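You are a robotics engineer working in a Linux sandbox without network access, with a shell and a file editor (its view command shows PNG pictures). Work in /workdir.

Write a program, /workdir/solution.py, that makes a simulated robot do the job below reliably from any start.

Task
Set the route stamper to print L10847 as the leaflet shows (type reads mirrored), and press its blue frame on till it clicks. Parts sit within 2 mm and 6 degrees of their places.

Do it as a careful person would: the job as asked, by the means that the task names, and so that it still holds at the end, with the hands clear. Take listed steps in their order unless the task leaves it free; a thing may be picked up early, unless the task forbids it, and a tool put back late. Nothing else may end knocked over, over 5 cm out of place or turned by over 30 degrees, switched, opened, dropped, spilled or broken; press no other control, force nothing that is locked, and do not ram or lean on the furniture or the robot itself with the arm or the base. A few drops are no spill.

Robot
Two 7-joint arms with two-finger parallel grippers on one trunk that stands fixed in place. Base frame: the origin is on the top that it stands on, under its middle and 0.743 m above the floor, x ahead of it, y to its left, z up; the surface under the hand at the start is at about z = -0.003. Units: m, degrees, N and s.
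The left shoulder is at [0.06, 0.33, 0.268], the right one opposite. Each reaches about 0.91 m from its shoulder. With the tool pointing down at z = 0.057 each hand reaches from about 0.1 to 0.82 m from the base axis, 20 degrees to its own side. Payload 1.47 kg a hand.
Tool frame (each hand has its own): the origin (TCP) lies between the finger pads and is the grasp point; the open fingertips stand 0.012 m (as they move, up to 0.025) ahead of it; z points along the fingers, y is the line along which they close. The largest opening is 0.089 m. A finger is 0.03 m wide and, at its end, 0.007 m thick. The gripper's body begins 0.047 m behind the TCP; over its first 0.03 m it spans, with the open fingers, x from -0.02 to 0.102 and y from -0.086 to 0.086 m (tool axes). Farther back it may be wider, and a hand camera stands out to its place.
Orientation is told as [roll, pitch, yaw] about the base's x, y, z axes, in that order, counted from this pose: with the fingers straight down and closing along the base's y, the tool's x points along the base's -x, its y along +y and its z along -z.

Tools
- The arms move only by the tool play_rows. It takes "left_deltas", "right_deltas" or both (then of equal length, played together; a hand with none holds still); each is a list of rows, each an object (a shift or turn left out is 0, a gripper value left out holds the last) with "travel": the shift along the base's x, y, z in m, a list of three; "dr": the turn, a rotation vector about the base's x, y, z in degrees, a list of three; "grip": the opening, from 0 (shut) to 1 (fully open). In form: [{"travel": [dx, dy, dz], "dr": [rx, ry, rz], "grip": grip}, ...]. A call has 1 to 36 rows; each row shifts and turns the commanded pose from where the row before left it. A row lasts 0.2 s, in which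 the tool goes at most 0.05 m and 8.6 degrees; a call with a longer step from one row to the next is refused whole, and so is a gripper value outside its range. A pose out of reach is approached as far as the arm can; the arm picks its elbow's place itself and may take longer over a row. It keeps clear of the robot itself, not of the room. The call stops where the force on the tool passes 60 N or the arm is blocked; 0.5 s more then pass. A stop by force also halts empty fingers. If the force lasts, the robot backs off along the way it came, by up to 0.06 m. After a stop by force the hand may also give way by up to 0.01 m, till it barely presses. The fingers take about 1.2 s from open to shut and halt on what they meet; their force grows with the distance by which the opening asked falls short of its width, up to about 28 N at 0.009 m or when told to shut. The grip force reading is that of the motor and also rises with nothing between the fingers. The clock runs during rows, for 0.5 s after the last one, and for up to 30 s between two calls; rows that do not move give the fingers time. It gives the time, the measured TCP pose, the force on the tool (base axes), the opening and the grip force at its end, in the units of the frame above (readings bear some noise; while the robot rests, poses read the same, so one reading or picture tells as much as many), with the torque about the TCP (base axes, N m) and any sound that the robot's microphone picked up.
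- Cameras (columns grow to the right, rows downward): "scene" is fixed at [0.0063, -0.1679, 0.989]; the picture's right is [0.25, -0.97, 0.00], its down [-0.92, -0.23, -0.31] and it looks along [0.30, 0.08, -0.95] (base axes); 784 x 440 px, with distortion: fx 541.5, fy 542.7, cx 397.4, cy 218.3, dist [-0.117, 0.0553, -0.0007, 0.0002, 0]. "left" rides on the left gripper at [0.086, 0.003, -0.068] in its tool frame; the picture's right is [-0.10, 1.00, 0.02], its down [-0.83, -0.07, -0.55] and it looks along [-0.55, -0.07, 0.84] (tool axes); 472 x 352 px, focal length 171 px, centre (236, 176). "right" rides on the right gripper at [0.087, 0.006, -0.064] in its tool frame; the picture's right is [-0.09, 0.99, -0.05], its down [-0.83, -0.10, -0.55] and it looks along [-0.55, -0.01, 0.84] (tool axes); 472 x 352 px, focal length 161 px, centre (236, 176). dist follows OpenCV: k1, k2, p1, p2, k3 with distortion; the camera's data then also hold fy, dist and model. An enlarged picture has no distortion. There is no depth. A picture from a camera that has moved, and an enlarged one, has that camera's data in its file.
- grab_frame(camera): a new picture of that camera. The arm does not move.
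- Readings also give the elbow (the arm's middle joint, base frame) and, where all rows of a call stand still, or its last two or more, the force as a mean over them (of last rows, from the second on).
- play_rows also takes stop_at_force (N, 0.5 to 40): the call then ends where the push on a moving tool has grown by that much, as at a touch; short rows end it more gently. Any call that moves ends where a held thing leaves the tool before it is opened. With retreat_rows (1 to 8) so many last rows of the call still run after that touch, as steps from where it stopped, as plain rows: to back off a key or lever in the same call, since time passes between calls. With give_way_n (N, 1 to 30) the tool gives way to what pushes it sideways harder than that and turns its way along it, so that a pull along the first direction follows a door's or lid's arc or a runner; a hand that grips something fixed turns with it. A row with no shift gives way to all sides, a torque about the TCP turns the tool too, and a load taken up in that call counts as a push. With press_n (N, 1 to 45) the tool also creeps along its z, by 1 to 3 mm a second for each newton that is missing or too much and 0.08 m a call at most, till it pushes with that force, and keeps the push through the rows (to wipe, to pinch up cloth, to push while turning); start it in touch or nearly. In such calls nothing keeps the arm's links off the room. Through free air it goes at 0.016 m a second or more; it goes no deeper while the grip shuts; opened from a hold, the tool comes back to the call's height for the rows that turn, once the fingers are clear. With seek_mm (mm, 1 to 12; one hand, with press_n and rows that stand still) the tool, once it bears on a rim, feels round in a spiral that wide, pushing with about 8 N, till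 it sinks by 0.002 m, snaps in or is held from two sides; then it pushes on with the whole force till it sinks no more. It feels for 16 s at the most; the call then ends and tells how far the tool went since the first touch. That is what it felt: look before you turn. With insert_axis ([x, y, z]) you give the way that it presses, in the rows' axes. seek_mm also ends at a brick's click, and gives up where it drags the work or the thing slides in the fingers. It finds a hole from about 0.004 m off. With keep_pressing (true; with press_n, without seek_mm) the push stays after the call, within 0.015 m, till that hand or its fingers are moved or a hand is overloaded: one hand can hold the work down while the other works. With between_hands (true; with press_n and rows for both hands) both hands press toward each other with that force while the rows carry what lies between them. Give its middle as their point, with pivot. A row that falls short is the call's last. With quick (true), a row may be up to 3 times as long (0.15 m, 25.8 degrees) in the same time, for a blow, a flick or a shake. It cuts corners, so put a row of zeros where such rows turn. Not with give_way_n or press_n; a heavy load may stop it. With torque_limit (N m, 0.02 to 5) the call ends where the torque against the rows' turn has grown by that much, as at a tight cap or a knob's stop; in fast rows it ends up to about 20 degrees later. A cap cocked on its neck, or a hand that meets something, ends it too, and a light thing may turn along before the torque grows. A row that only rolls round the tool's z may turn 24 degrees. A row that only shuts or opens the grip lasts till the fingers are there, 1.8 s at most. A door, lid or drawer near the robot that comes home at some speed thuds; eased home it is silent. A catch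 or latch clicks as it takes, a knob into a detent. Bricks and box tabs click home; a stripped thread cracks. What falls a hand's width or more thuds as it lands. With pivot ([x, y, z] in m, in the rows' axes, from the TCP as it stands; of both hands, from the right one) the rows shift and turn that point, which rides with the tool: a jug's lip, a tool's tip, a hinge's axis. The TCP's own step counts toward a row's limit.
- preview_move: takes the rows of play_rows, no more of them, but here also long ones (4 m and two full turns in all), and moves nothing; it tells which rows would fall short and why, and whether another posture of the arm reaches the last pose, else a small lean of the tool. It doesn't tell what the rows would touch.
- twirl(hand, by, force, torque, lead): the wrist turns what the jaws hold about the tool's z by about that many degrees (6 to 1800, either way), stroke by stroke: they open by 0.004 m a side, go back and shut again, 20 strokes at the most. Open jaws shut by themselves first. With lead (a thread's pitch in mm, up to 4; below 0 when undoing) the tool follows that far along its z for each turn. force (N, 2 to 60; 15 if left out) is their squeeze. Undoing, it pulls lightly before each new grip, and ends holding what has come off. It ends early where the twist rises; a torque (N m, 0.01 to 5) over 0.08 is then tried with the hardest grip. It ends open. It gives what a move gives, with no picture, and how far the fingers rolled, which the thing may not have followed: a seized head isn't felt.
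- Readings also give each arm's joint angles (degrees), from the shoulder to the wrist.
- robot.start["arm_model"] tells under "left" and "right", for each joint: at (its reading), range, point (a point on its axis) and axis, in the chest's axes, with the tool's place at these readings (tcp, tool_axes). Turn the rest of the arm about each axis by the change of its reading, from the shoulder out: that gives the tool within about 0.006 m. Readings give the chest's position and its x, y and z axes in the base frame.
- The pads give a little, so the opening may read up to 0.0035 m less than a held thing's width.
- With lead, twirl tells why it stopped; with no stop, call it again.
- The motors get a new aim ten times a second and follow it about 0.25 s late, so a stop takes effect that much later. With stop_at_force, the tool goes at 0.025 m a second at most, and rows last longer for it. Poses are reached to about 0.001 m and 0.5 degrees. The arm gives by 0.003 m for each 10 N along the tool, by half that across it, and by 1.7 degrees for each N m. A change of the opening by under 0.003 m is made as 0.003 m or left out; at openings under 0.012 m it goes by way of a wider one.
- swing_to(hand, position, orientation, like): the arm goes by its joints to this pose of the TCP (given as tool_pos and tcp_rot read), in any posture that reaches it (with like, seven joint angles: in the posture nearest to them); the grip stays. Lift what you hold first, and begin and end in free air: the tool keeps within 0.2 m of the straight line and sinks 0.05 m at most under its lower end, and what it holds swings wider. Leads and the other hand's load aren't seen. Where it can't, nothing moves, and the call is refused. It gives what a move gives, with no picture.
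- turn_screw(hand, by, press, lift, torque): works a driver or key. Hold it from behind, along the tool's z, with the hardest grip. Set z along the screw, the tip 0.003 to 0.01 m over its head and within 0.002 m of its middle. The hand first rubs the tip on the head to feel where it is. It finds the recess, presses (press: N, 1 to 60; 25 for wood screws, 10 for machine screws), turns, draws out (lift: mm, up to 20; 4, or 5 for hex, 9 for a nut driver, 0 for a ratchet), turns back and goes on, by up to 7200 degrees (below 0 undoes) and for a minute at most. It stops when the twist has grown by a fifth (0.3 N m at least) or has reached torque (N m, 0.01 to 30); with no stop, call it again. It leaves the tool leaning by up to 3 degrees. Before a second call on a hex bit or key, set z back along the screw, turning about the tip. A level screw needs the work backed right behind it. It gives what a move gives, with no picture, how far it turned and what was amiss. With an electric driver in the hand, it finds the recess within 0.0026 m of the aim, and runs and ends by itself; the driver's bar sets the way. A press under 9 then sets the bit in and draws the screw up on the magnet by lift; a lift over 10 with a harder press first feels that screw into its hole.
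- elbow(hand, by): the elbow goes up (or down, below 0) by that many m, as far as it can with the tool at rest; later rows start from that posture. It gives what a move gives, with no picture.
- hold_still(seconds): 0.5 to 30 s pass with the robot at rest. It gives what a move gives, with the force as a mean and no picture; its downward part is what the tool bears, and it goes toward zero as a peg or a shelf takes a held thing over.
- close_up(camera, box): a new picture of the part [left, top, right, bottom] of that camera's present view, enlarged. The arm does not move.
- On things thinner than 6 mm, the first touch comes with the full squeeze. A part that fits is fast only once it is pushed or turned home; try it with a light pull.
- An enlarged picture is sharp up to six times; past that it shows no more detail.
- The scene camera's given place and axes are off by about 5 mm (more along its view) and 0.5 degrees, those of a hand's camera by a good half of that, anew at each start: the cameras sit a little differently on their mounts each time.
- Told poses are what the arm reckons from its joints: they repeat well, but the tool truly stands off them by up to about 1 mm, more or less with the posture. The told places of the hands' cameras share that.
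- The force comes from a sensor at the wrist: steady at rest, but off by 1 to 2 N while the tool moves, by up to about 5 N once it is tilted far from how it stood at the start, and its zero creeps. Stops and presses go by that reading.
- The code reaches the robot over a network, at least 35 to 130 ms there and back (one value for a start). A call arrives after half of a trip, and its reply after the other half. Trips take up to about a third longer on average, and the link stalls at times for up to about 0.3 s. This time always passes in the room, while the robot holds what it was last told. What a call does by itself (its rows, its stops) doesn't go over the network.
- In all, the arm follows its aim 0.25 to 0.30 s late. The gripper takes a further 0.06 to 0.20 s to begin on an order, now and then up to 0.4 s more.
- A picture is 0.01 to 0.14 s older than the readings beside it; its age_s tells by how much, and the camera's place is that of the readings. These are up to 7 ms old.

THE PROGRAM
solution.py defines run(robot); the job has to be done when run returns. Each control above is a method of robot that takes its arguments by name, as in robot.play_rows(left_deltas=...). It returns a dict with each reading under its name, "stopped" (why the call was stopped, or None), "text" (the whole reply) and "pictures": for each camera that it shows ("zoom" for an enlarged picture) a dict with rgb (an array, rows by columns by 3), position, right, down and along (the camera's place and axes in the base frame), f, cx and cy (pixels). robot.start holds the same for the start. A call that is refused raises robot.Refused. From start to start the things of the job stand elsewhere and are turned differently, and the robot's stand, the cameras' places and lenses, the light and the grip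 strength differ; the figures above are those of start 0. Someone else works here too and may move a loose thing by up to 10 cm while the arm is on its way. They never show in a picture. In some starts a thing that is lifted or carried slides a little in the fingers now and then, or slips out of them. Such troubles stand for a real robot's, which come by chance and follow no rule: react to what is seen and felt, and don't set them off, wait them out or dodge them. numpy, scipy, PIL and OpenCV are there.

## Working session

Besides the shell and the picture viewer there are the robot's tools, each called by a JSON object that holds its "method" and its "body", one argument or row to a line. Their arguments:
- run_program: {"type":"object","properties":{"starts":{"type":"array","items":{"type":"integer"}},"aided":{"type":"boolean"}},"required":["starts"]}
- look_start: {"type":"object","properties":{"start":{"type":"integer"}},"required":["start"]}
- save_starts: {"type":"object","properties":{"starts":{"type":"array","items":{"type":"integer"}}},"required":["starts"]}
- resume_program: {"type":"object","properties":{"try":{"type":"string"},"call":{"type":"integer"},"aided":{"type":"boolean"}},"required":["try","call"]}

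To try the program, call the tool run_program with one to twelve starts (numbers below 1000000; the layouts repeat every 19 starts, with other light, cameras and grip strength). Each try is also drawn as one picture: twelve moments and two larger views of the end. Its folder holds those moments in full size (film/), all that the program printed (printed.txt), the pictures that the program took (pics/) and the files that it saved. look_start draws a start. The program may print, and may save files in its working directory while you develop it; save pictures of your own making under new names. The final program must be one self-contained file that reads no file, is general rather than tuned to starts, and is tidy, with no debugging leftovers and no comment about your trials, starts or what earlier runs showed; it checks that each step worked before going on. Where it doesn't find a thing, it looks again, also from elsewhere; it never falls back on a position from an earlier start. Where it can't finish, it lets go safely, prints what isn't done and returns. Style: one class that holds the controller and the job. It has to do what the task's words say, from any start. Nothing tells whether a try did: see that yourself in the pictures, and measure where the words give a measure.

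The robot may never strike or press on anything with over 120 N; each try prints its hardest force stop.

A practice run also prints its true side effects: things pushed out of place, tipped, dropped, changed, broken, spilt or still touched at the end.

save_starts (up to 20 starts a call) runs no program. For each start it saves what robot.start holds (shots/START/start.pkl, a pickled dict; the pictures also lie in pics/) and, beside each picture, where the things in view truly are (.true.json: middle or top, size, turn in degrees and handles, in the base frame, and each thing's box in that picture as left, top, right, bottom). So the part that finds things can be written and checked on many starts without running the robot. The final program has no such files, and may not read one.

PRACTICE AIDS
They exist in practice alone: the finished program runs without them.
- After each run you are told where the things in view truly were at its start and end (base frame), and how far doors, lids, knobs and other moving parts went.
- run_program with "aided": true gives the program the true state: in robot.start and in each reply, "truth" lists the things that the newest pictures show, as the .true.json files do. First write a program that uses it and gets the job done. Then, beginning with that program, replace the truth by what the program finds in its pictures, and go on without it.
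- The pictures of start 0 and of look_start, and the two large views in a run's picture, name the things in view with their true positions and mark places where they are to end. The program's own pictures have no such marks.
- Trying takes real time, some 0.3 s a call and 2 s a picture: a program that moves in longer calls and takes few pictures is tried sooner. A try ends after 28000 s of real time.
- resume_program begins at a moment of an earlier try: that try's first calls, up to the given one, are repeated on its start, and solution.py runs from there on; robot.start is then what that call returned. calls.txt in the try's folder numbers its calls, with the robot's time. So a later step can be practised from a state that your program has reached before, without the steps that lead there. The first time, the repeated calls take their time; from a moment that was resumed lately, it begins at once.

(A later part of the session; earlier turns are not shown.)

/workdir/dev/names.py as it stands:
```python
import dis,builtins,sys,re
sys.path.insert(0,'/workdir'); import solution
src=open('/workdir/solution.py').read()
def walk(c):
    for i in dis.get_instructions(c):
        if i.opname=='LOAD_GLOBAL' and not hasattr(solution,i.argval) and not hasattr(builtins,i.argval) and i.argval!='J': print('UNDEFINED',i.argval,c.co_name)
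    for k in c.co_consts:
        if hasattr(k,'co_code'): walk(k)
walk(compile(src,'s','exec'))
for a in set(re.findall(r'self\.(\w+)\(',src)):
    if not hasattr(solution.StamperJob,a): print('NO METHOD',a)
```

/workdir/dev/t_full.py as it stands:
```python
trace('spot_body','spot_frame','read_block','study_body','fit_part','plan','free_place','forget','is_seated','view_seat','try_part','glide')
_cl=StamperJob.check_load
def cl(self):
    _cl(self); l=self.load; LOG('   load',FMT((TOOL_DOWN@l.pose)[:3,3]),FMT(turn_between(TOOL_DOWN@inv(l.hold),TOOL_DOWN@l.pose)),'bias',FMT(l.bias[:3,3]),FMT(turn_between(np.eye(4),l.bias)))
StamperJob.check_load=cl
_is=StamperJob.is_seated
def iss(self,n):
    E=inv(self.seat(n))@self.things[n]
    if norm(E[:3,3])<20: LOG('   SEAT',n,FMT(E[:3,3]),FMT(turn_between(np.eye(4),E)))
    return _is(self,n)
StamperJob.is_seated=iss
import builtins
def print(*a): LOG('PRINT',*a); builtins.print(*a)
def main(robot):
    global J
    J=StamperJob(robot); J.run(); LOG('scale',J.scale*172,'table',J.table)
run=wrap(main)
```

View /workdir/v/a.png

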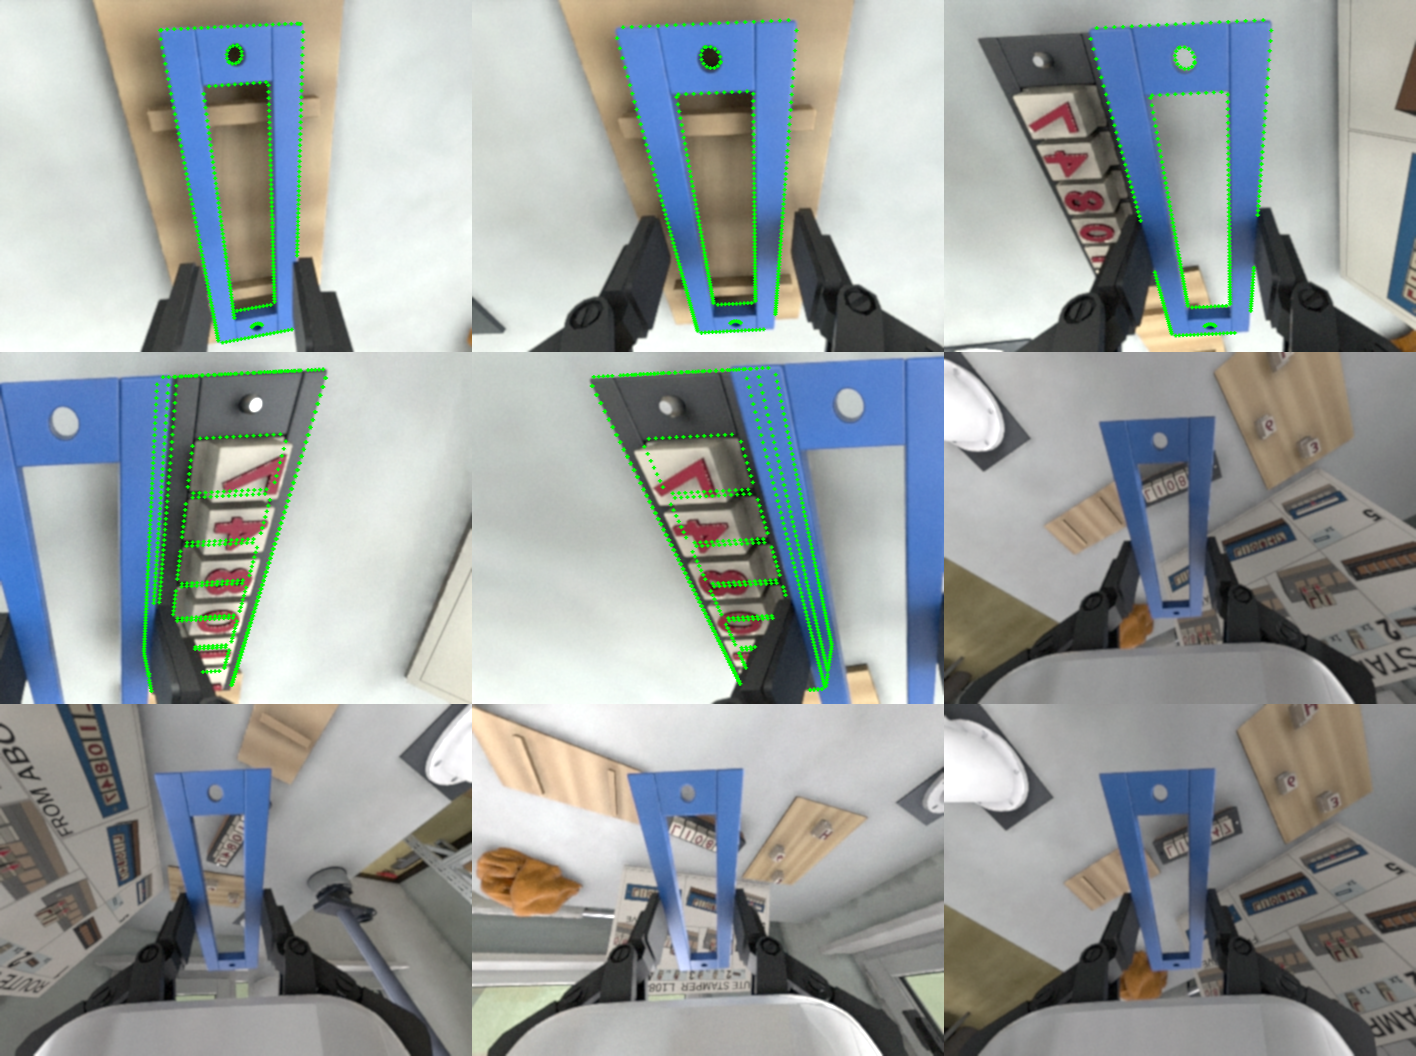

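```bash
cd /workdir && ls && wc -l src/*.py dev/*.py && cat build.sh && cat src/a_shapes.py
```

```text
build.sh
dev
pics
runs
shots
solution.py
src
start0
v
   286 src/a_shapes.py
   283 src/b_vision.py
    59 src/c_arm.py
   516 src/d_job.py
   315 src/e_job.py
    41 dev/base.py
    49 dev/dbg.py
    10 dev/ed.py
    45 dev/kin.py
    26 dev/m_block.py
    16 dev/m_body.py
    23 dev/m_fing.py
    19 dev/m_fing2.py
    17 dev/m_frame.py
    25 dev/m_glyph.py
    13 dev/m_glyph2.py
   100 dev/meas.py
    13 dev/mont.py
    11 dev/names.py
    52 dev/rep.py
    47 dev/t_first.py
    17 dev/t_full.py
    29 dev/t_quant.py
    11 dev/t_survey.py
  2023 total
#!/bin/sh
# debug build; "./build.sh final" gives the clean one
cd /workdir
if [ "$1" = final ]; then cat src/*.py > solution.py; else cat src/*.py dev/dbg.py dev/t_full.py > solution.py; fi
python3 dev/names.py
"""Sets the route stamper to print L10847 and presses its frame on till it clicks.

Each part is found by fitting its edges to enlarged pictures of the hand cameras.
Lengths are in mm and angles in degrees. A pose is a 4x4 matrix, in the base frame
unless said otherwise.
"""
from collections import Counter
from functools import lru_cache
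from itertools import product
from types import SimpleNamespace as Record

import cv2
import numpy as np
from numpy.linalg import inv, norm
from scipy.spatial.transform import Rotation

CODE = "L10847"
SYMMETRIC = ("1", "0", "frame")
HANDS = ("left", "right")

# Proportions of the parts. Their common scale is measured on the body.
LENGTH, WIDTH, BODY_HEIGHT = 172.0, 52.0, 37.7
PITCH, POCKET, PIN_X = 22.5, (20.4, 35.5), 77.0
FRAME_HEIGHT, WINDOW, HOLE = 8.8, (134.7, 27.5), 3.45
THICKNESS, FOOT, HEAD = 19.0, 34.0, 24.9
FOOT_TOP, HEAD_TOP, TYPE_TOP = 13.3, 27.75, 30.4

# The lowest drawings on the leaning leaflet: across, up from its foot, length, height and skew.
LEAFLET_DRAWINGS = ((-150, 70, 84, 44, 7), (-25, 80, 132, 58, 8), (126, 72, 134, 42, 0))
LEAFLET_LEAN = 25.0

# Colour contrasts, as weights on the logarithms of red, green and blue.
PLAIN, RED, BLUE, DARK = (0, 0, 0), (1, -1.3, 0.3), (-1, 0, 1), (-0.33, -0.33, -0.33)

UP = np.array([0.0, 0.0, 1.0])
TOOL_DOWN = np.diag([-1.0, 1.0, -1.0, 1.0])
HALF_TURN = np.diag([-1.0, -1.0, 1.0, 1.0])


# ---------------------------------------------------------------- poses

def pose(axes=np.eye(3), origin=(0, 0, 0)):
    T = np.eye(4)
    T[:3, :3], T[:3, 3] = axes, origin
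    return T


def shift(x=0.0, y=0.0, z=0.0):
    return pose(origin=(x, y, z))


def turn(x=0.0, y=0.0, z=0.0):
    return pose(cv2.Rodrigues(np.radians([x, y, z]))[0])


def nudged(T, step):
    """T shifted by step[:3] and turned about its own origin by step[3:6], in outer axes."""
    return pose(turn(*step[3:6])[:3, :3] @ T[:3, :3], T[:3, 3] + step[:3])


def apply(T, points):
    return np.asarray(points) @ T[:3, :3].T + T[:3, 3]


def unit(v):
    return v / np.maximum(norm(v, axis=-1, keepdims=True), 1e-9)


def dot(a, b):
    return (a * b).sum(-1)


def turn_between(A, B):
    return Rotation.from_matrix(B[:3, :3] @ A[:3, :3].T).as_rotvec(degrees=True)


def step_between(A, B):
    return np.r_[B[:3, 3] - A[:3, 3], turn_between(A, B)]


def tilt(T):
    return np.degrees(np.arccos(np.clip(T[2, 2], -1, 1)))


def heading(v):
    return np.degrees(np.arctan2(v[1], v[0]))


def wrapped(angle):
    return (angle + 180) % 360 - 180


def levelled(T):
    """T turned by the shortest way till its z points up."""
    return nudged(T, np.r_[0, 0, 0, unit(np.cross(T[:3, 2], UP)) * tilt(T)])


def squeezed(T, middle):
    """A part's pose in tool axes once the pads have centred it and turned it square to them."""
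    axis = T[:3, np.abs(T[1, :3]).argmax()]
    T = nudged(T @ shift(*middle), np.r_[0, 0, 0, np.degrees(np.cross(axis, (0, np.sign(axis[1]), 0)))])
    return shift(y=-T[1, 3]) @ T @ shift(*-middle)


def tool_pose(position, yaw, pitch=0.0):
    return shift(*position) @ turn(z=yaw) @ turn(y=pitch) @ TOOL_DOWN


# ---------------------------------------------------------------- shapes

def rectangle(length, width, x=0.0, y=0.0):
    return np.array([(-1, -1), (1, -1), (1, 1), (-1, 1)]) * (length / 2, width / 2) + (x, y)


def arc(x, y, rx, ry, start, end, count):
    angles = np.radians(np.linspace(start, end, count))
    return np.c_[x + rx * np.cos(angles), y + ry * np.sin(angles)]


def ellipse(x, y, rx, ry, count=16):
    return arc(x, y, rx, ry, 0, 360, count + 1)[:-1]


# The mirrored faces of the type, spares included: the outline, then its holes.
GLYPHS = {
    "L": [[(6.15, 9.95), (2.3, 9.95), (2.3, -6.15), (-6.15, -6.15), (-6.15, -9.95), (6.15, -9.95)]],
    "1": [rectangle(3.8, 19.9)],
    "0": [ellipse(0, 0, 6.55, 10.05, 32), ellipse(0, 0, 2.75, 6.25, 20)],
    "8": [np.r_[arc(0, 4.2, 6.1, 5.8, -42, 222, 15)[:-1], arc(0, -3.95, 6.45, 6.05, 135, 405, 15)[:-1]],
          ellipse(0, 4.2, 2.2, 2.0, 12), ellipse(0, -3.95, 2.55, 2.2, 12)],
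    "4": [[(-4.8, 10), (-4.8, -0.1), (-6.85, -0.1), (-6.85, -3.9), (-4.8, -3.9), (-4.8, -9.95),
           (-1, -9.95), (-1, -3.9), (6.85, -3.9), (6.85, -1.85), (-2.9, 10)],
          [(-1, -0.1), (1.3, -0.1), (-1, 2.7)]],
    "7": [[(-6.65, 9.95), (2.1, -10), (5.55, -8.5), (-0.85, 6.15), (6.65, 6.15), (6.65, 9.95)]],
    "6": [[(-1.8, 9.9), (-4.1, 7.1), (-0.6, 4.2), (1.1, 1.9), (-2.4, 1.7), (-5.2, -0.5), (-6.2, -4.1),
           (-5.1, -7.3), (-2.6, -9.5), (-0.2, -9.9), (3.3, -9), (5.9, -5.3), (6.2, -2.8), (5.1, 2.4),
           (3.4, 5.2), (1, 7.9)], ellipse(0, -3.9, 2.3, 2.2, 10)],
    "3": [[(0.8, 10), (-2.6, 9.2), (-4.8, 6.6), (-5.1, 3.4), (-3.7, 0.6), (-5.1, -1.4), (-5.4, -4),
           (-4.4, -7.3), (-1.8, -9.5), (1.1, -10), (5.4, -8.7), (5.4, -4.4), (1.4, -6.1), (-0.6, -5.8),
           (-1.5, -3.8), (-0.3, -1.9), (2.3, -1.6), (2.3, 2), (-0.5, 2.8), (-1.1, 4.4), (1, 6.1),
           (4.9, 5), (4.9, 9)]],
    "H": [[(-7.4, 10), (-7.4, -10), (-3.9, -10), (-3.9, -1.9), (3.9, -1.9), (3.9, -10), (7.4, -10),
           (7.4, 10), (3.9, 10), (3.9, 1.9), (-3.9, 1.9), (-3.9, 10)]],
}
RASTER = 6  # cells per mm in the map of a prism's cross-section


def prism(rings, z0, z1, edges="", tone=PLAIN, bevel=0.0):
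    """An outline with holes, drawn out along z. edges: those to fit (top, bottom, vertical)."""
    return Record(rings=[np.array(ring, float) for ring in rings], z0=z0, z1=z1,
                  edges=edges, tone=tone, bevel=bevel)


def box(x0, x1, y0, y1, z0, z1):
    return prism([rectangle(x1 - x0, abs(y1 - y0), (x0 + x1) / 2, (y0 + y1) / 2)], z0, z1)


def edge_samples(part, spacing):
    """Rows of: point, direction, the normals of both faces, tone and bevel."""
    def fractions(length):
        count = max(1, int(length / spacing))
        return (np.arange(count) + 1) / (count + 1)

    rows, look = [], (*part.tone, part.bevel)
    for ring in part.rings:
        sides = np.roll(ring, -1, 0) - ring
        along = np.c_[unit(sides), np.zeros(len(ring))]
        out = np.cross(along, UP)
        for i, corner in enumerate(ring):
            for key, z, face in (("t", part.z1, UP), ("b", part.z0, -UP)):
                if key in part.edges:
                    rows += [(*corner + u * sides[i], z, *along[i], *out[i], *face, *look)
                             for u in fractions(norm(sides[i]))]
            if "v" in part.edges and out[i] @ out[i - 1] < 0.5 and along[i - 1] @ out[i] > 0:
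                rows += [(*corner, part.z0 + u * (part.z1 - part.z0), *UP, *out[i], *out[i - 1], *look)
                         for u in fractions(part.z1 - part.z0)]
    return rows


def make_shape(parts, scale=1.0, spacing=1.5):
    """Joins prisms: edge samples for fitting, and a wire of points for clearance tests."""
    samples, wire = [], []
    for part in parts:
        part.rings = [scale * (ring if (cv2.contourArea(np.float32(ring), True) > 0) == (i == 0)
                               else ring[::-1]) for i, ring in enumerate(part.rings)]
        part.z0, part.z1 = scale * part.z0, scale * part.z1
        part.low = np.r_[part.rings[0].min(0), part.z0]
        part.high = np.r_[part.rings[0].max(0), part.z1]
        size = part.high - part.low
        part.section = None
        if sum(map(len, part.rings)) > 4:
            section = np.zeros(np.int32(size[1::-1] * RASTER) + 2, np.uint8)
            cv2.fillPoly(section, [np.int32((ring - part.low[:2]) * RASTER) for ring in part.rings], 1)
            part.section = cv2.erode(section, np.ones((5, 5), np.uint8)) > 0
        samples += edge_samples(part, spacing)
        for axis, a, b in product(range(3), (0, 1), (0, 1)):
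            wire += [part.low + size * np.roll((u, a, b), axis)
                     for u in np.linspace(0, 1, int(np.clip(size[axis] / 3, 2, 20)))]
    wire = np.array(wire)
    middle = (wire.min(0) + wire.max(0)) / 2
    return Record(parts=parts, samples=np.array(samples), wire=wire, middle=middle,
                  radius=norm(wire - middle, axis=1).max())


def part_shapes(scale):
    """Origins: the middle of the body's top, and of the frame's and each block's underside."""
    outline = rectangle(LENGTH, WIDTH)
    pockets = [rectangle(*POCKET, (i - 2.5) * PITCH) for i in range(6)]
    holes = [ellipse(x, 0, HOLE, HOLE) for x in (-PIN_X, PIN_X)]
    shapes = {
        "body": make_shape([prism([outline], -FOOT_TOP, 0, "tbv", DARK, 0.6),
                            prism([outline], -BODY_HEIGHT, -FOOT_TOP, "bv", DARK, 1.5),
                            prism([outline] + pockets, -1, 0, "t", PLAIN, 0.5)], scale, 2.5),
        "frame": make_shape([prism([outline, rectangle(*WINDOW)] + holes, 0, FRAME_HEIGHT,
                                   "tbv", BLUE, 0.6)], scale, 2.5)}
    for name, rings in GLYPHS.items():
        shapes[name] = make_shape([
            prism(rings, HEAD_TOP, TYPE_TOP, "tbv", RED),
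            prism([rectangle(THICKNESS, HEAD)], FOOT_TOP, HEAD_TOP, "tv", PLAIN, 0.6),
            prism([rectangle(THICKNESS, FOOT)], 0, FOOT_TOP, "tbv", PLAIN, 0.6)], scale)
    return shapes


def tip_reach(opening):
    """How far the fingertips stand ahead of the TCP; the fingers swing on 55 mm links."""
    return np.sqrt(55.0 ** 2 - (opening / 2 - 9.15) ** 2) - 30.5


@lru_cache(maxsize=None)
def hand_shape(opening, whole=True):
    """The hand in tool axes; not whole, it is only what stands before the hand's own camera."""
    tip, half = tip_reach(opening), opening / 2
    parts = [box(-28, 28, -52, 52, -80, -47), box(-62, 45, -52, 52, -280, -80)]
    for side in (-1, 1):
        parts += [box(-15, 15, side * half, side * (half + 7.4), tip - 40, tip),
                  box(-8, 8, side * (half + 7.4), side * (half + 13), tip - 40, tip - 6),
                  box(-16, 16, side * half, side * (half + 20), tip - 52, tip - 38),
                  box(-16, 16, side * min(half, 12), side * (half + 43), tip - 80, tip - 50)]
    if whole:
        parts.append(box(45, 114, -24, 24, -110, -46))
    return make_shape(parts)


def finger_shape():
    """A fingertip in detail: x across it, y along it from its end, z outward from the pad."""
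    def plate(half, start, end):
        corner = arc(half - 3, end - 3, 3, 3, 0, 90, 5)
        return [np.r_[[(-half, start), (half, start)], corner, corner[::-1] * (-1, 1)]]

    shape = make_shape([prism(plate(14.66, -33, -0.3), 0.1, 2.1, "b", DARK),
                        prism(plate(15.0, -13, 0), 2.1, 7.5, "t", DARK),
                        prism([rectangle(2, 2, 13.13, -1.88)], 2.6, 7.0, "v", DARK)], spacing=0.8)
    shape.samples = shape.samples[shape.samples[:, 7] > -0.9]
    return shape


def finger_poses(opening):
    return [turn(z=yaw) @ shift(0, -opening / 2, tip_reach(opening)) @ turn(x=90) for yaw in (0, 180)]


def hidden_by(shape, T, points, eye):
    """Which points the shape at T hides from the eye."""
    points, eye = apply(inv(T), points), apply(inv(T), eye)
    rays = eye - points + 1e-9
    hidden = np.zeros(len(points), bool)
    near = np.flatnonzero(norm(np.cross(shape.middle - points, unit(rays)), axis=1) < shape.radius)
    points, rays = points[near], rays[near]
    for part in shape.parts if len(near) else ():
        a, b = (part.low + 0.2 - points) / rays, (part.high - 0.2 - points) / rays
        enter, leave = np.minimum(a, b).max(1).clip(0), np.maximum(a, b).min(1).clip(None, 1)
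        hit = np.flatnonzero(leave > enter)
        if part.section is not None and len(hit):
            depths = np.linspace(enter[hit], leave[hit], 12)[..., None]
            cells = np.int32((points[hit] + depths * rays[hit] - part.low) * RASTER)
            hit = hit[part.section[cells[..., 1], cells[..., 0]].any(0)]
        hidden[near[hit]] = True
    return hidden


def distance_to(shape, T, points):
    """The least distance of the points from the boxes round the shape's parts; below 0 inside."""
    points = apply(inv(T), points)
    beyond = np.array([np.maximum(part.low - points, points - part.high) for part in shape.parts])
    return (norm(beyond.clip(0), axis=2) + beyond.max(2).clip(None, 0)).min()
```

```bash
cd /workdir && cat src/b_vision.py src/c_arm.py
```

```text
# ---------------------------------------------------------------- pictures

def project(view, points):
    """Pixels of points given in the camera's axes."""
    return points[..., :2] / np.maximum(points[..., 2:], 1e-3) * view.f + view.centre


def pixels_of(view, points):
    return project(view, apply(inv(view.pose), points))


def rays_of(view, pixels):
    flat = (np.atleast_2d(pixels) - view.centre) / view.f
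    return unit(np.c_[flat, np.ones(len(flat))]) @ view.pose[:3, :3].T


def point_at_height(view, pixel, z):
    ray = rays_of(view, pixel)[0]
    return view.pose[:3, 3] + ray * (z - view.pose[2, 3]) / min(ray[2], -1e-3)


def pixels_per_mm(view, point):
    return view.f / max(apply(inv(view.pose), point)[2], 20.0)


def in_picture(view, pixels, margin=3):
    return ((pixels > margin) & (pixels < view.size - 1 - margin)).all(-1)


def in_sight(view, points, screens=(), margin=3):
    """Which points lie in the picture, hidden neither by the hand nor by a (shape, pose) screen."""
    seen = in_picture(view, pixels_of(view, points), margin)
    for shape, T in [view.hand, *screens]:
        seen[seen] = ~hidden_by(shape, T, points[seen], view.pose[:3, 3])
    return seen


def sample(image, pixels):
    pixels = np.float32(pixels.clip(-1e4, 1e4))
    return cv2.remap(image, pixels[..., 0], pixels[..., 1], cv2.INTER_LINEAR,
                     borderMode=cv2.BORDER_REPLICATE)


def ramp(value, low, high):
    return np.clip((value - low) / (high - low), 0, 1)


def shade(rgb, tone):
    return np.log(rgb + 4) @ np.float32(tone)


def blueness(rgb):
    return ramp(shade(rgb, BLUE), 0.2, 0.5)


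def darkness(rgb):
    """The pictures are scaled so that the table reads about 100."""
    return ramp(rgb.mean(-1), 75, 50) * (1 - blueness(rgb))


MAP_CELL = 3.0
MAP_GRID = np.stack(np.meshgrid(np.arange(-60, 720, MAP_CELL), np.arange(-640, 580, MAP_CELL)), -1)


def top_view(view, z):
    """The picture laid onto the level z, and which cells of that map it shows."""
    points = np.dstack([MAP_GRID, np.full(MAP_GRID.shape[:2], z)])
    seen = in_sight(view, points.reshape(-1, 3)).reshape(points.shape[:2])
    return sample(view.image, pixels_of(view, points)), seen


def match_outline(views, feature, z, rings, yaws):
    """Poses on the level z where the outline is filled by the feature, the best ones first."""
    maps = [top_view(view, z) for view in views]
    evidence = np.float32(sum((feature(rgb) - 0.3) * seen for rgb, seen in maps)
                          / np.maximum(sum(seen.astype(int) for _, seen in maps), 1))
    half = int(norm(np.vstack(rings), axis=1).max() / MAP_CELL) + 10
    scores = []
    for yaw in yaws:
        inside = np.zeros((2 * half + 1,) * 2, np.float32)
        cv2.fillPoly(inside, [np.int32(np.round(ring @ turn(z=yaw)[:2, :2].T / MAP_CELL + half))
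                              for ring in rings], 1)
        around = cv2.dilate(inside, cv2.getStructuringElement(cv2.MORPH_ELLIPSE, (15, 15))) - inside
        scores.append(cv2.filter2D(evidence, -1, inside / inside.sum() - around / around.sum(),
                                   borderType=cv2.BORDER_CONSTANT))
    best, which, found = np.max(scores, 0), np.argmax(scores, 0), []
    while len(found) < 3 and best.max() > 0.2:
        cell = np.unravel_index(best.argmax(), best.shape)
        found.append(shift(*MAP_GRID[cell], z) @ turn(z=yaws[which[cell]]))
        best[norm(MAP_GRID - MAP_GRID[cell], axis=2) < 70] = 0
    return found


def match_leaflet(views, z, xs, ys, yaws, inset):
    """(score, x, y, yaw) of the leaflet's foot where its drawings stand out best from the paper."""
    border = np.array([(u, 0, w) for u, w in product((-1, -0.4, 0.4, 1), (-1, 1))])
    rings = np.array([np.vstack([
        apply(turn(x=-LEAFLET_LEAN) @ shift(x, 0, up) @ turn(y=skew),
              border * (length / 2 + out, 0, height / 2 + out))
        for x, up, length, height, skew in LEAFLET_DRAWINGS]) for out in (-inset, inset)])
    places, found = np.array(list(product(xs, ys, [z]))), []
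    for yaw in yaws:
        score = 0
        for view in views:
            inner, outer = (pixels_of(view, places[:, None] + ring) for ring in apply(turn(z=yaw), rings))
            ink = shade(view.image, (-1.5, 0, 0.75))
            score += (ramp(sample(ink, inner) - sample(ink, outer), -0.5, 0.5) * 2 - 1) \
                * in_picture(view, outer)
        score = score.mean(1)
        found.append((score.max(), *places[score.argmax(), :2], yaw))
    return max(found)


# ---------------------------------------------------------------- fitting edges

def visible_edges(view, shape, T, screens):
    """The shape's edge points that the view shows, with their outward pixel normals and tones."""
    point, along, face_a, face_b, tone, bevel = np.split(shape.samples, [3, 6, 9, 12, 15], axis=1)
    sight = unit(apply(inv(T), view.pose[:3, 3]) - point)
    facing_a, facing_b = dot(sight, face_a), dot(sight, face_b)
    outline = facing_a * facing_b < 0
    keep = outline | (~tone.any(1) & (np.minimum(facing_a, facing_b) > 0.15))
    keep[keep] = in_sight(view, apply(T, point[keep]), [(shape, T), *screens])
    corner = face_a + face_b
    out = unit(np.cross(along, sight))
    out *= np.sign(dot(out, corner))[:, None]
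    point = (point + bevel * (np.where(outline[:, None], out, unit(corner)) - corner))[keep]
    pixel, ahead, beside = (pixels_of(view, apply(T, point + 0.1 * step))
                            for step in (0, along[keep], out[keep]))
    normal = unit(ahead - pixel)[:, ::-1] * (1, -1)
    return point, pixel, normal * np.sign(dot(normal, beside - pixel))[:, None], tone[keep]


def find_edges(view, pixel, normal, tone, reach):
    """Along each normal: the offset of the likeliest edge within reach, and how sure it is."""
    stride = max(0.5, reach / 25)
    steps = np.arange(-np.ceil(reach / stride) - 4, np.ceil(reach / stride) + 5) * stride
    line = pixel[:, None] + steps[:, None] * normal[:, None]
    tangent = (normal[:, ::-1] * (1, -1))[:, None]
    profile = np.mean([sample(view.image, line + k * tangent) for k in (-3, -1.5, 0, 1.5, 3)], 0)
    slope = norm(profile[:, 4:-2] - profile[:, 2:-4], axis=2)
    before, here, after = slope[:, :-2], slope[:, 1:-1], slope[:, 2:]
    contrast = dot(np.log(profile[:, :-8] + 4) - np.log(profile[:, 8:] + 4), tone[:, None])
    strength = here * ((here >= before) & (here >= after))
    strength *= np.where(tone.any(1)[:, None], ramp(contrast, 0.05, 0.3), 1)
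    best = np.arange(len(pixel)), np.argmax(strength * np.exp(-(steps[4:-4] / reach) ** 2), 1)
    bend = np.minimum(before[best] - 2 * here[best] + after[best], -1e-6)
    offset = steps[4:-4][best[1]] + stride * np.clip((before[best] - after[best]) / (2 * bend), -1, 1)
    return offset, ramp(strength[best], view.noise, 3 * view.noise)


def fit(sightings, spread, reaches):
    """Finds the parameters x (about 0 +- spread) that lay the shapes' edges onto the pictures'.

    A sighting is (view, shape, place, screens), where place(x) is the shape's pose as that view
    sees it. Edges are sought within each of the reaches (mm) in turn. Gives x and the shares of
    the coloured edges and of all edges that are matched.
    """
    spread = np.array(spread, float)
    x = np.zeros(len(spread))
    for reach in reaches:
        rows = []
        for view, shape, place, screens in sightings:
            T = place(x)
            point, pixel, normal, tone = visible_edges(view, shape, T, screens)
            if len(point) < 8:
                continue
            density = pixels_per_mm(view, apply(T, point.mean(0)))
            offset, sure = find_edges(view, pixel, normal, tone, max(2.0, reach * density))
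            slopes = [dot(pixels_of(view, apply(place(x + step), point)) - pixel, normal) / 1e-3
                      for step in 1e-3 * np.eye(len(x))]
            tolerance = max(0.7, 0.4 * reach * density)
            rows.append(np.c_[offset / tolerance, sure, tone.any(1), np.transpose(slopes) / tolerance])
        if not rows:
            return x, 0.0, 0.0
        rows = np.vstack(rows)
        offset, sure, coloured, slopes = rows[:, 0], rows[:, 1], rows[:, 2], rows[:, 3:]
        step = np.zeros(len(x))
        for softness in (9, 4, 2, 1, 1, 1):
            weight = sure * (1 + coloured) / (1 + (offset - slopes @ step) ** 2 / softness) ** 2
            step = np.linalg.solve(slopes.T @ (slopes * weight[:, None]) + np.diag(spread ** -2),
                                   slopes.T @ (weight * offset) - x / spread ** 2)
        x = x + step
    matched = ramp(sure, 0, 0.3) * ramp(np.abs(offset - slopes @ step), 1.5, 0.5)
    return x, matched @ coloured / max(coloured.sum(), 15), matched.mean()


def fit_pose(views, shape, guess, spread, reaches, screens=()):
    """Refines a pose. The spread is that of shifts and turns along the shape's own axes."""
    def place(x):
        return guess @ shift(*(shape.middle + x[:3])) @ turn(*x[3:]) @ shift(*-shape.middle)

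    x, coloured, matched = fit([(view, shape, place, screens) for view in views], spread, reaches)
    return Record(pose=place(x), coloured=coloured, matched=matched,
                  good=coloured > 0.62 and matched > 0.5)


# ---------------------------------------------------------------- reading the type

RADII = np.linspace(0.1, 2.0, 14)
ANGLES = np.arange(72) * 5.0
POLAR = RADII[:, None, None] * np.c_[np.cos(np.radians(ANGLES)), np.sin(np.radians(ANGLES))]


def red_blobs(view):
    """The patches of a picture that have the colour of the type."""
    red = shade(cv2.GaussianBlur(view.image, (0, 0), 0.6), RED)
    count, labels, stats, centres = cv2.connectedComponentsWithStats(np.uint8(red > 0.33))
    blobs = []
    for i in range(1, count):
        left, top, width, height, area = stats[i]
        if area >= 8 and red[labels == i].max() > 0.45:
            corners = np.array([(left, top), (left + width, top + height)])
            blobs.append(Record(mask=labels == i, centre=centres[i], area=area,
                                whole=in_picture(view, corners, 1).all()))
    return blobs


def silhouette(part, to_pixels, size):
    mask = np.zeros(size[::-1], np.uint8)
    for z in np.linspace(part.z0, part.z1, 6):
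        cv2.fillPoly(mask, [np.int32(16 * to_pixels(np.c_[ring, np.full(len(ring), z)]).clip(-1e4, 1e4))
                            for ring in part.rings], 1, shift=4)
    return mask > 0


def signature(mask, points, to_pixels):
    """A patch's middle, its radius, and the spectrum of its rings round that middle."""
    middle = points.mean(0)
    radius = np.sqrt(points.var(0).sum())
    soft = cv2.GaussianBlur(np.float32(mask), (0, 0), 0.05 * np.sqrt(mask.sum()))
    rings = sample(soft, to_pixels(middle + radius * POLAR)) * np.sqrt(RADII)[:, None]
    return middle, radius, np.fft.rfft(rings / norm(rings))


def facing(direction):
    """Axes whose z is the direction."""
    x = unit(np.cross((0.01, 1, 0), direction))
    return np.c_[x, np.cross(direction, x), direction]


def glyph_gallery(shapes):
    """How each glyph looks from all round."""
    rows = []
    for name, slant in product(GLYPHS, range(0, 73, 12)):
        count = max(1, round(26 * np.sin(np.radians(slant))))
        for azimuth in np.arange(count) * 360 / count:
            axes = facing(-(turn(z=azimuth) @ turn(y=slant))[:3, 2]).T
            part = shapes[name].parts[0]
            mask = silhouette(part, lambda p: (p - part.z1 * UP) @ axes[:2].T * 5 + 80, (160, 160))
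            middle, radius, spectrum = signature(mask, np.argwhere(mask)[:, ::-1], lambda p: p)
            centre = part.z1 * UP + (middle - 80) / 5 @ axes[:2]
            rows.append((name, axes, centre, radius / 5, spectrum))
    return Record(**dict(zip(("name", "axes", "centre", "radius", "spectrum"), map(np.array, zip(*rows)))))


def guess_blocks(view, blob, gallery, table):
    """The likeliest (name, pose) of the block whose glyph the blob is."""
    eye, axes = view.pose[:3, 3], facing(rays_of(view, blob.centre)[0])
    rays = rays_of(view, np.argwhere(blob.mask)[:, ::-1]) @ axes
    middle, radius, spectrum = signature(blob.mask, rays[:, :2] / rays[:, 2:],
                                         lambda p: pixels_of(view, eye + p @ axes[:, :2].T + axes[:, 2]))
    score = np.fft.irfft((spectrum * gallery.spectrum.conj()).sum(1))
    places = eye + (gallery.radius / radius)[:, None] * (axes @ np.r_[middle, 1])
    score -= 0.1 * ramp(np.abs(places[:, 2] - table - 35), 35 + 0.05 * (eye[2] - table), 130)[:, None]
    rolls = np.array([axes @ turn(z=angle)[:3, :3] for angle in ANGLES])
    stance = np.digitize(gallery.axes[:, :, 2] @ rolls[:, 2].T, np.cos(np.radians([9, 22, 38, 75])))
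    score -= np.array([0, 0.008, 0.015, 0.03, 0.015])[stance]
    guesses = []
    for name, kind in product(GLYPHS, range(5)):
        own = np.where((gallery.name == name)[:, None] & (stance == kind), score, 0)
        i, k = np.unravel_index(own.argmax(), own.shape)
        if own[i, k] > max(0.8, score.max() - 0.04):
            T = pose(rolls[k] @ gallery.axes[i], places[i])
            guesses.append((own[i, k], name, (T if kind else levelled(T)) @ shift(*-gallery.centre[i])))
    return [guess[1:] for guess in sorted(guesses, key=lambda guess: -guess[0])[:6]]


def overlap(view, shape, T, blob):
    mask = silhouette(shape.parts[0], lambda p: pixels_of(view, apply(T, p)), view.size)
    return (mask & blob.mask).sum() / (mask | blob.mask).sum()


# ---------------------------------------------------------------- the arms' kinematics

def make_arm(model, chest):
    axes = unit(np.array(model["axis"], float))
    return Record(at=np.radians(model["at"]), limits=np.radians(model["range"]), axes=axes,
                  points=1000 * (np.array(model["point"]) + chest), sense=np.sign(axes[0, 2]),
                  tool=pose(np.transpose(model["tool_axes"]), 1000 * (np.array(model["tcp"]) + chest)))


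def forward(arm, joints):
    """For rows of joint angles (radians): the tool's poses, and each joint's point and axis."""
    T = np.tile(np.eye(4), (len(joints), 1, 1))
    points, axes = [], []
    for point, axis, angle in zip(arm.points, arm.axes, (joints - arm.at).T):
        points.append(T[:, :3, :3] @ point + T[:, :3, 3])
        axes.append(T[:, :3, :3] @ axis)
        T[:, :3, :3] = T[:, :3, :3] @ Rotation.from_rotvec(angle[:, None] * axis).as_matrix()
        T[:, :3, 3] = points[-1] - T[:, :3, :3] @ point
    return T @ arm.tool, np.stack(points, 1), np.stack(axes, 1)


def inverse(arm, goal, seeds):
    """Joint angles for the goal from each seed, its third joint kept, and their room to the limits."""
    joints = np.array(seeds, float)
    for _ in range(25):
        T, points, axes = forward(arm, joints)
        twist = Rotation.from_matrix(goal[:3, :3] @ T[:, :3, :3].transpose(0, 2, 1)).as_rotvec()
        error = np.c_[goal[:3, 3] - T[:, :3, 3], 300 * twist]
        slopes = np.concatenate([np.cross(axes, T[:, None, :3, 3] - points), 300 * axes], 2)
        slopes[:, 2] = 0
        damped = slopes.transpose(0, 2, 1) @ slopes + 10 * np.eye(6)
        step = (slopes @ np.linalg.solve(damped, error[..., None]))[..., 0]
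        joints += step / np.maximum(1, np.abs(step).max(1, keepdims=True) / 0.4)
    joints = (joints + 3.1) % (2 * np.pi) - 3.1
    room = np.minimum(joints - arm.limits[:, 0], arm.limits[:, 1] - joints).min(1)
    return joints, np.where(norm(error, axis=1) < 0.5, room, -1)


def postures(arm, goal, above=None):
    """(cost, joint angles), cheapest first, for the goal or for a pose above it that leads there."""
    azimuth = arm.sense * np.radians(heading(apply(goal, (0, 0, -250)) - arm.points[0]))
    seeds = np.array([(azimuth - swivel, 0.1, swivel, 2.2, roll, bend, 0)
                      for swivel in np.radians([0, 20, -20, 45, -45, 75, -75])
                      for roll, bend in ((0, 0.8), (3, -0.8), (1.5, 0.5), (-1.5, 0.5))])
    axes = forward(arm, seeds)[0][:, :3, :3]
    seeds[:, 6] = arm.sense * np.arctan2(axes[:, :, 1] @ goal[:3, 0], axes[:, :, 0] @ goal[:3, 0])
    joints, room = inverse(arm, goal, seeds)
    if above is not None:
        joints, room_above = inverse(arm, above, joints)
        room = np.minimum(room, room_above)
    points = forward(arm, joints)[1]
    elbow, wrist = points[:, 3], points[:, 5]
    outward = np.maximum(np.abs(elbow[:, 1]), np.abs(wrist[:, 1])) - max(abs(goal[1, 3]), 350)
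    cost = (0.7 * np.abs(joints[:, 2]) + 0.4 * np.abs(joints[:, 4]) + 8 * (0.3 - room).clip(0)
            + 0.1 * np.abs(joints[:, 6]) + outward.clip(0) / 30)
    fine = (room > 0.04) & (elbow[:, 2] > 250) & (wrist[:, 2] > 140)
    return [(cost[i], joints[i]) for i in np.unique(cost.round(2), return_index=True)[1] if fine[i]]
```

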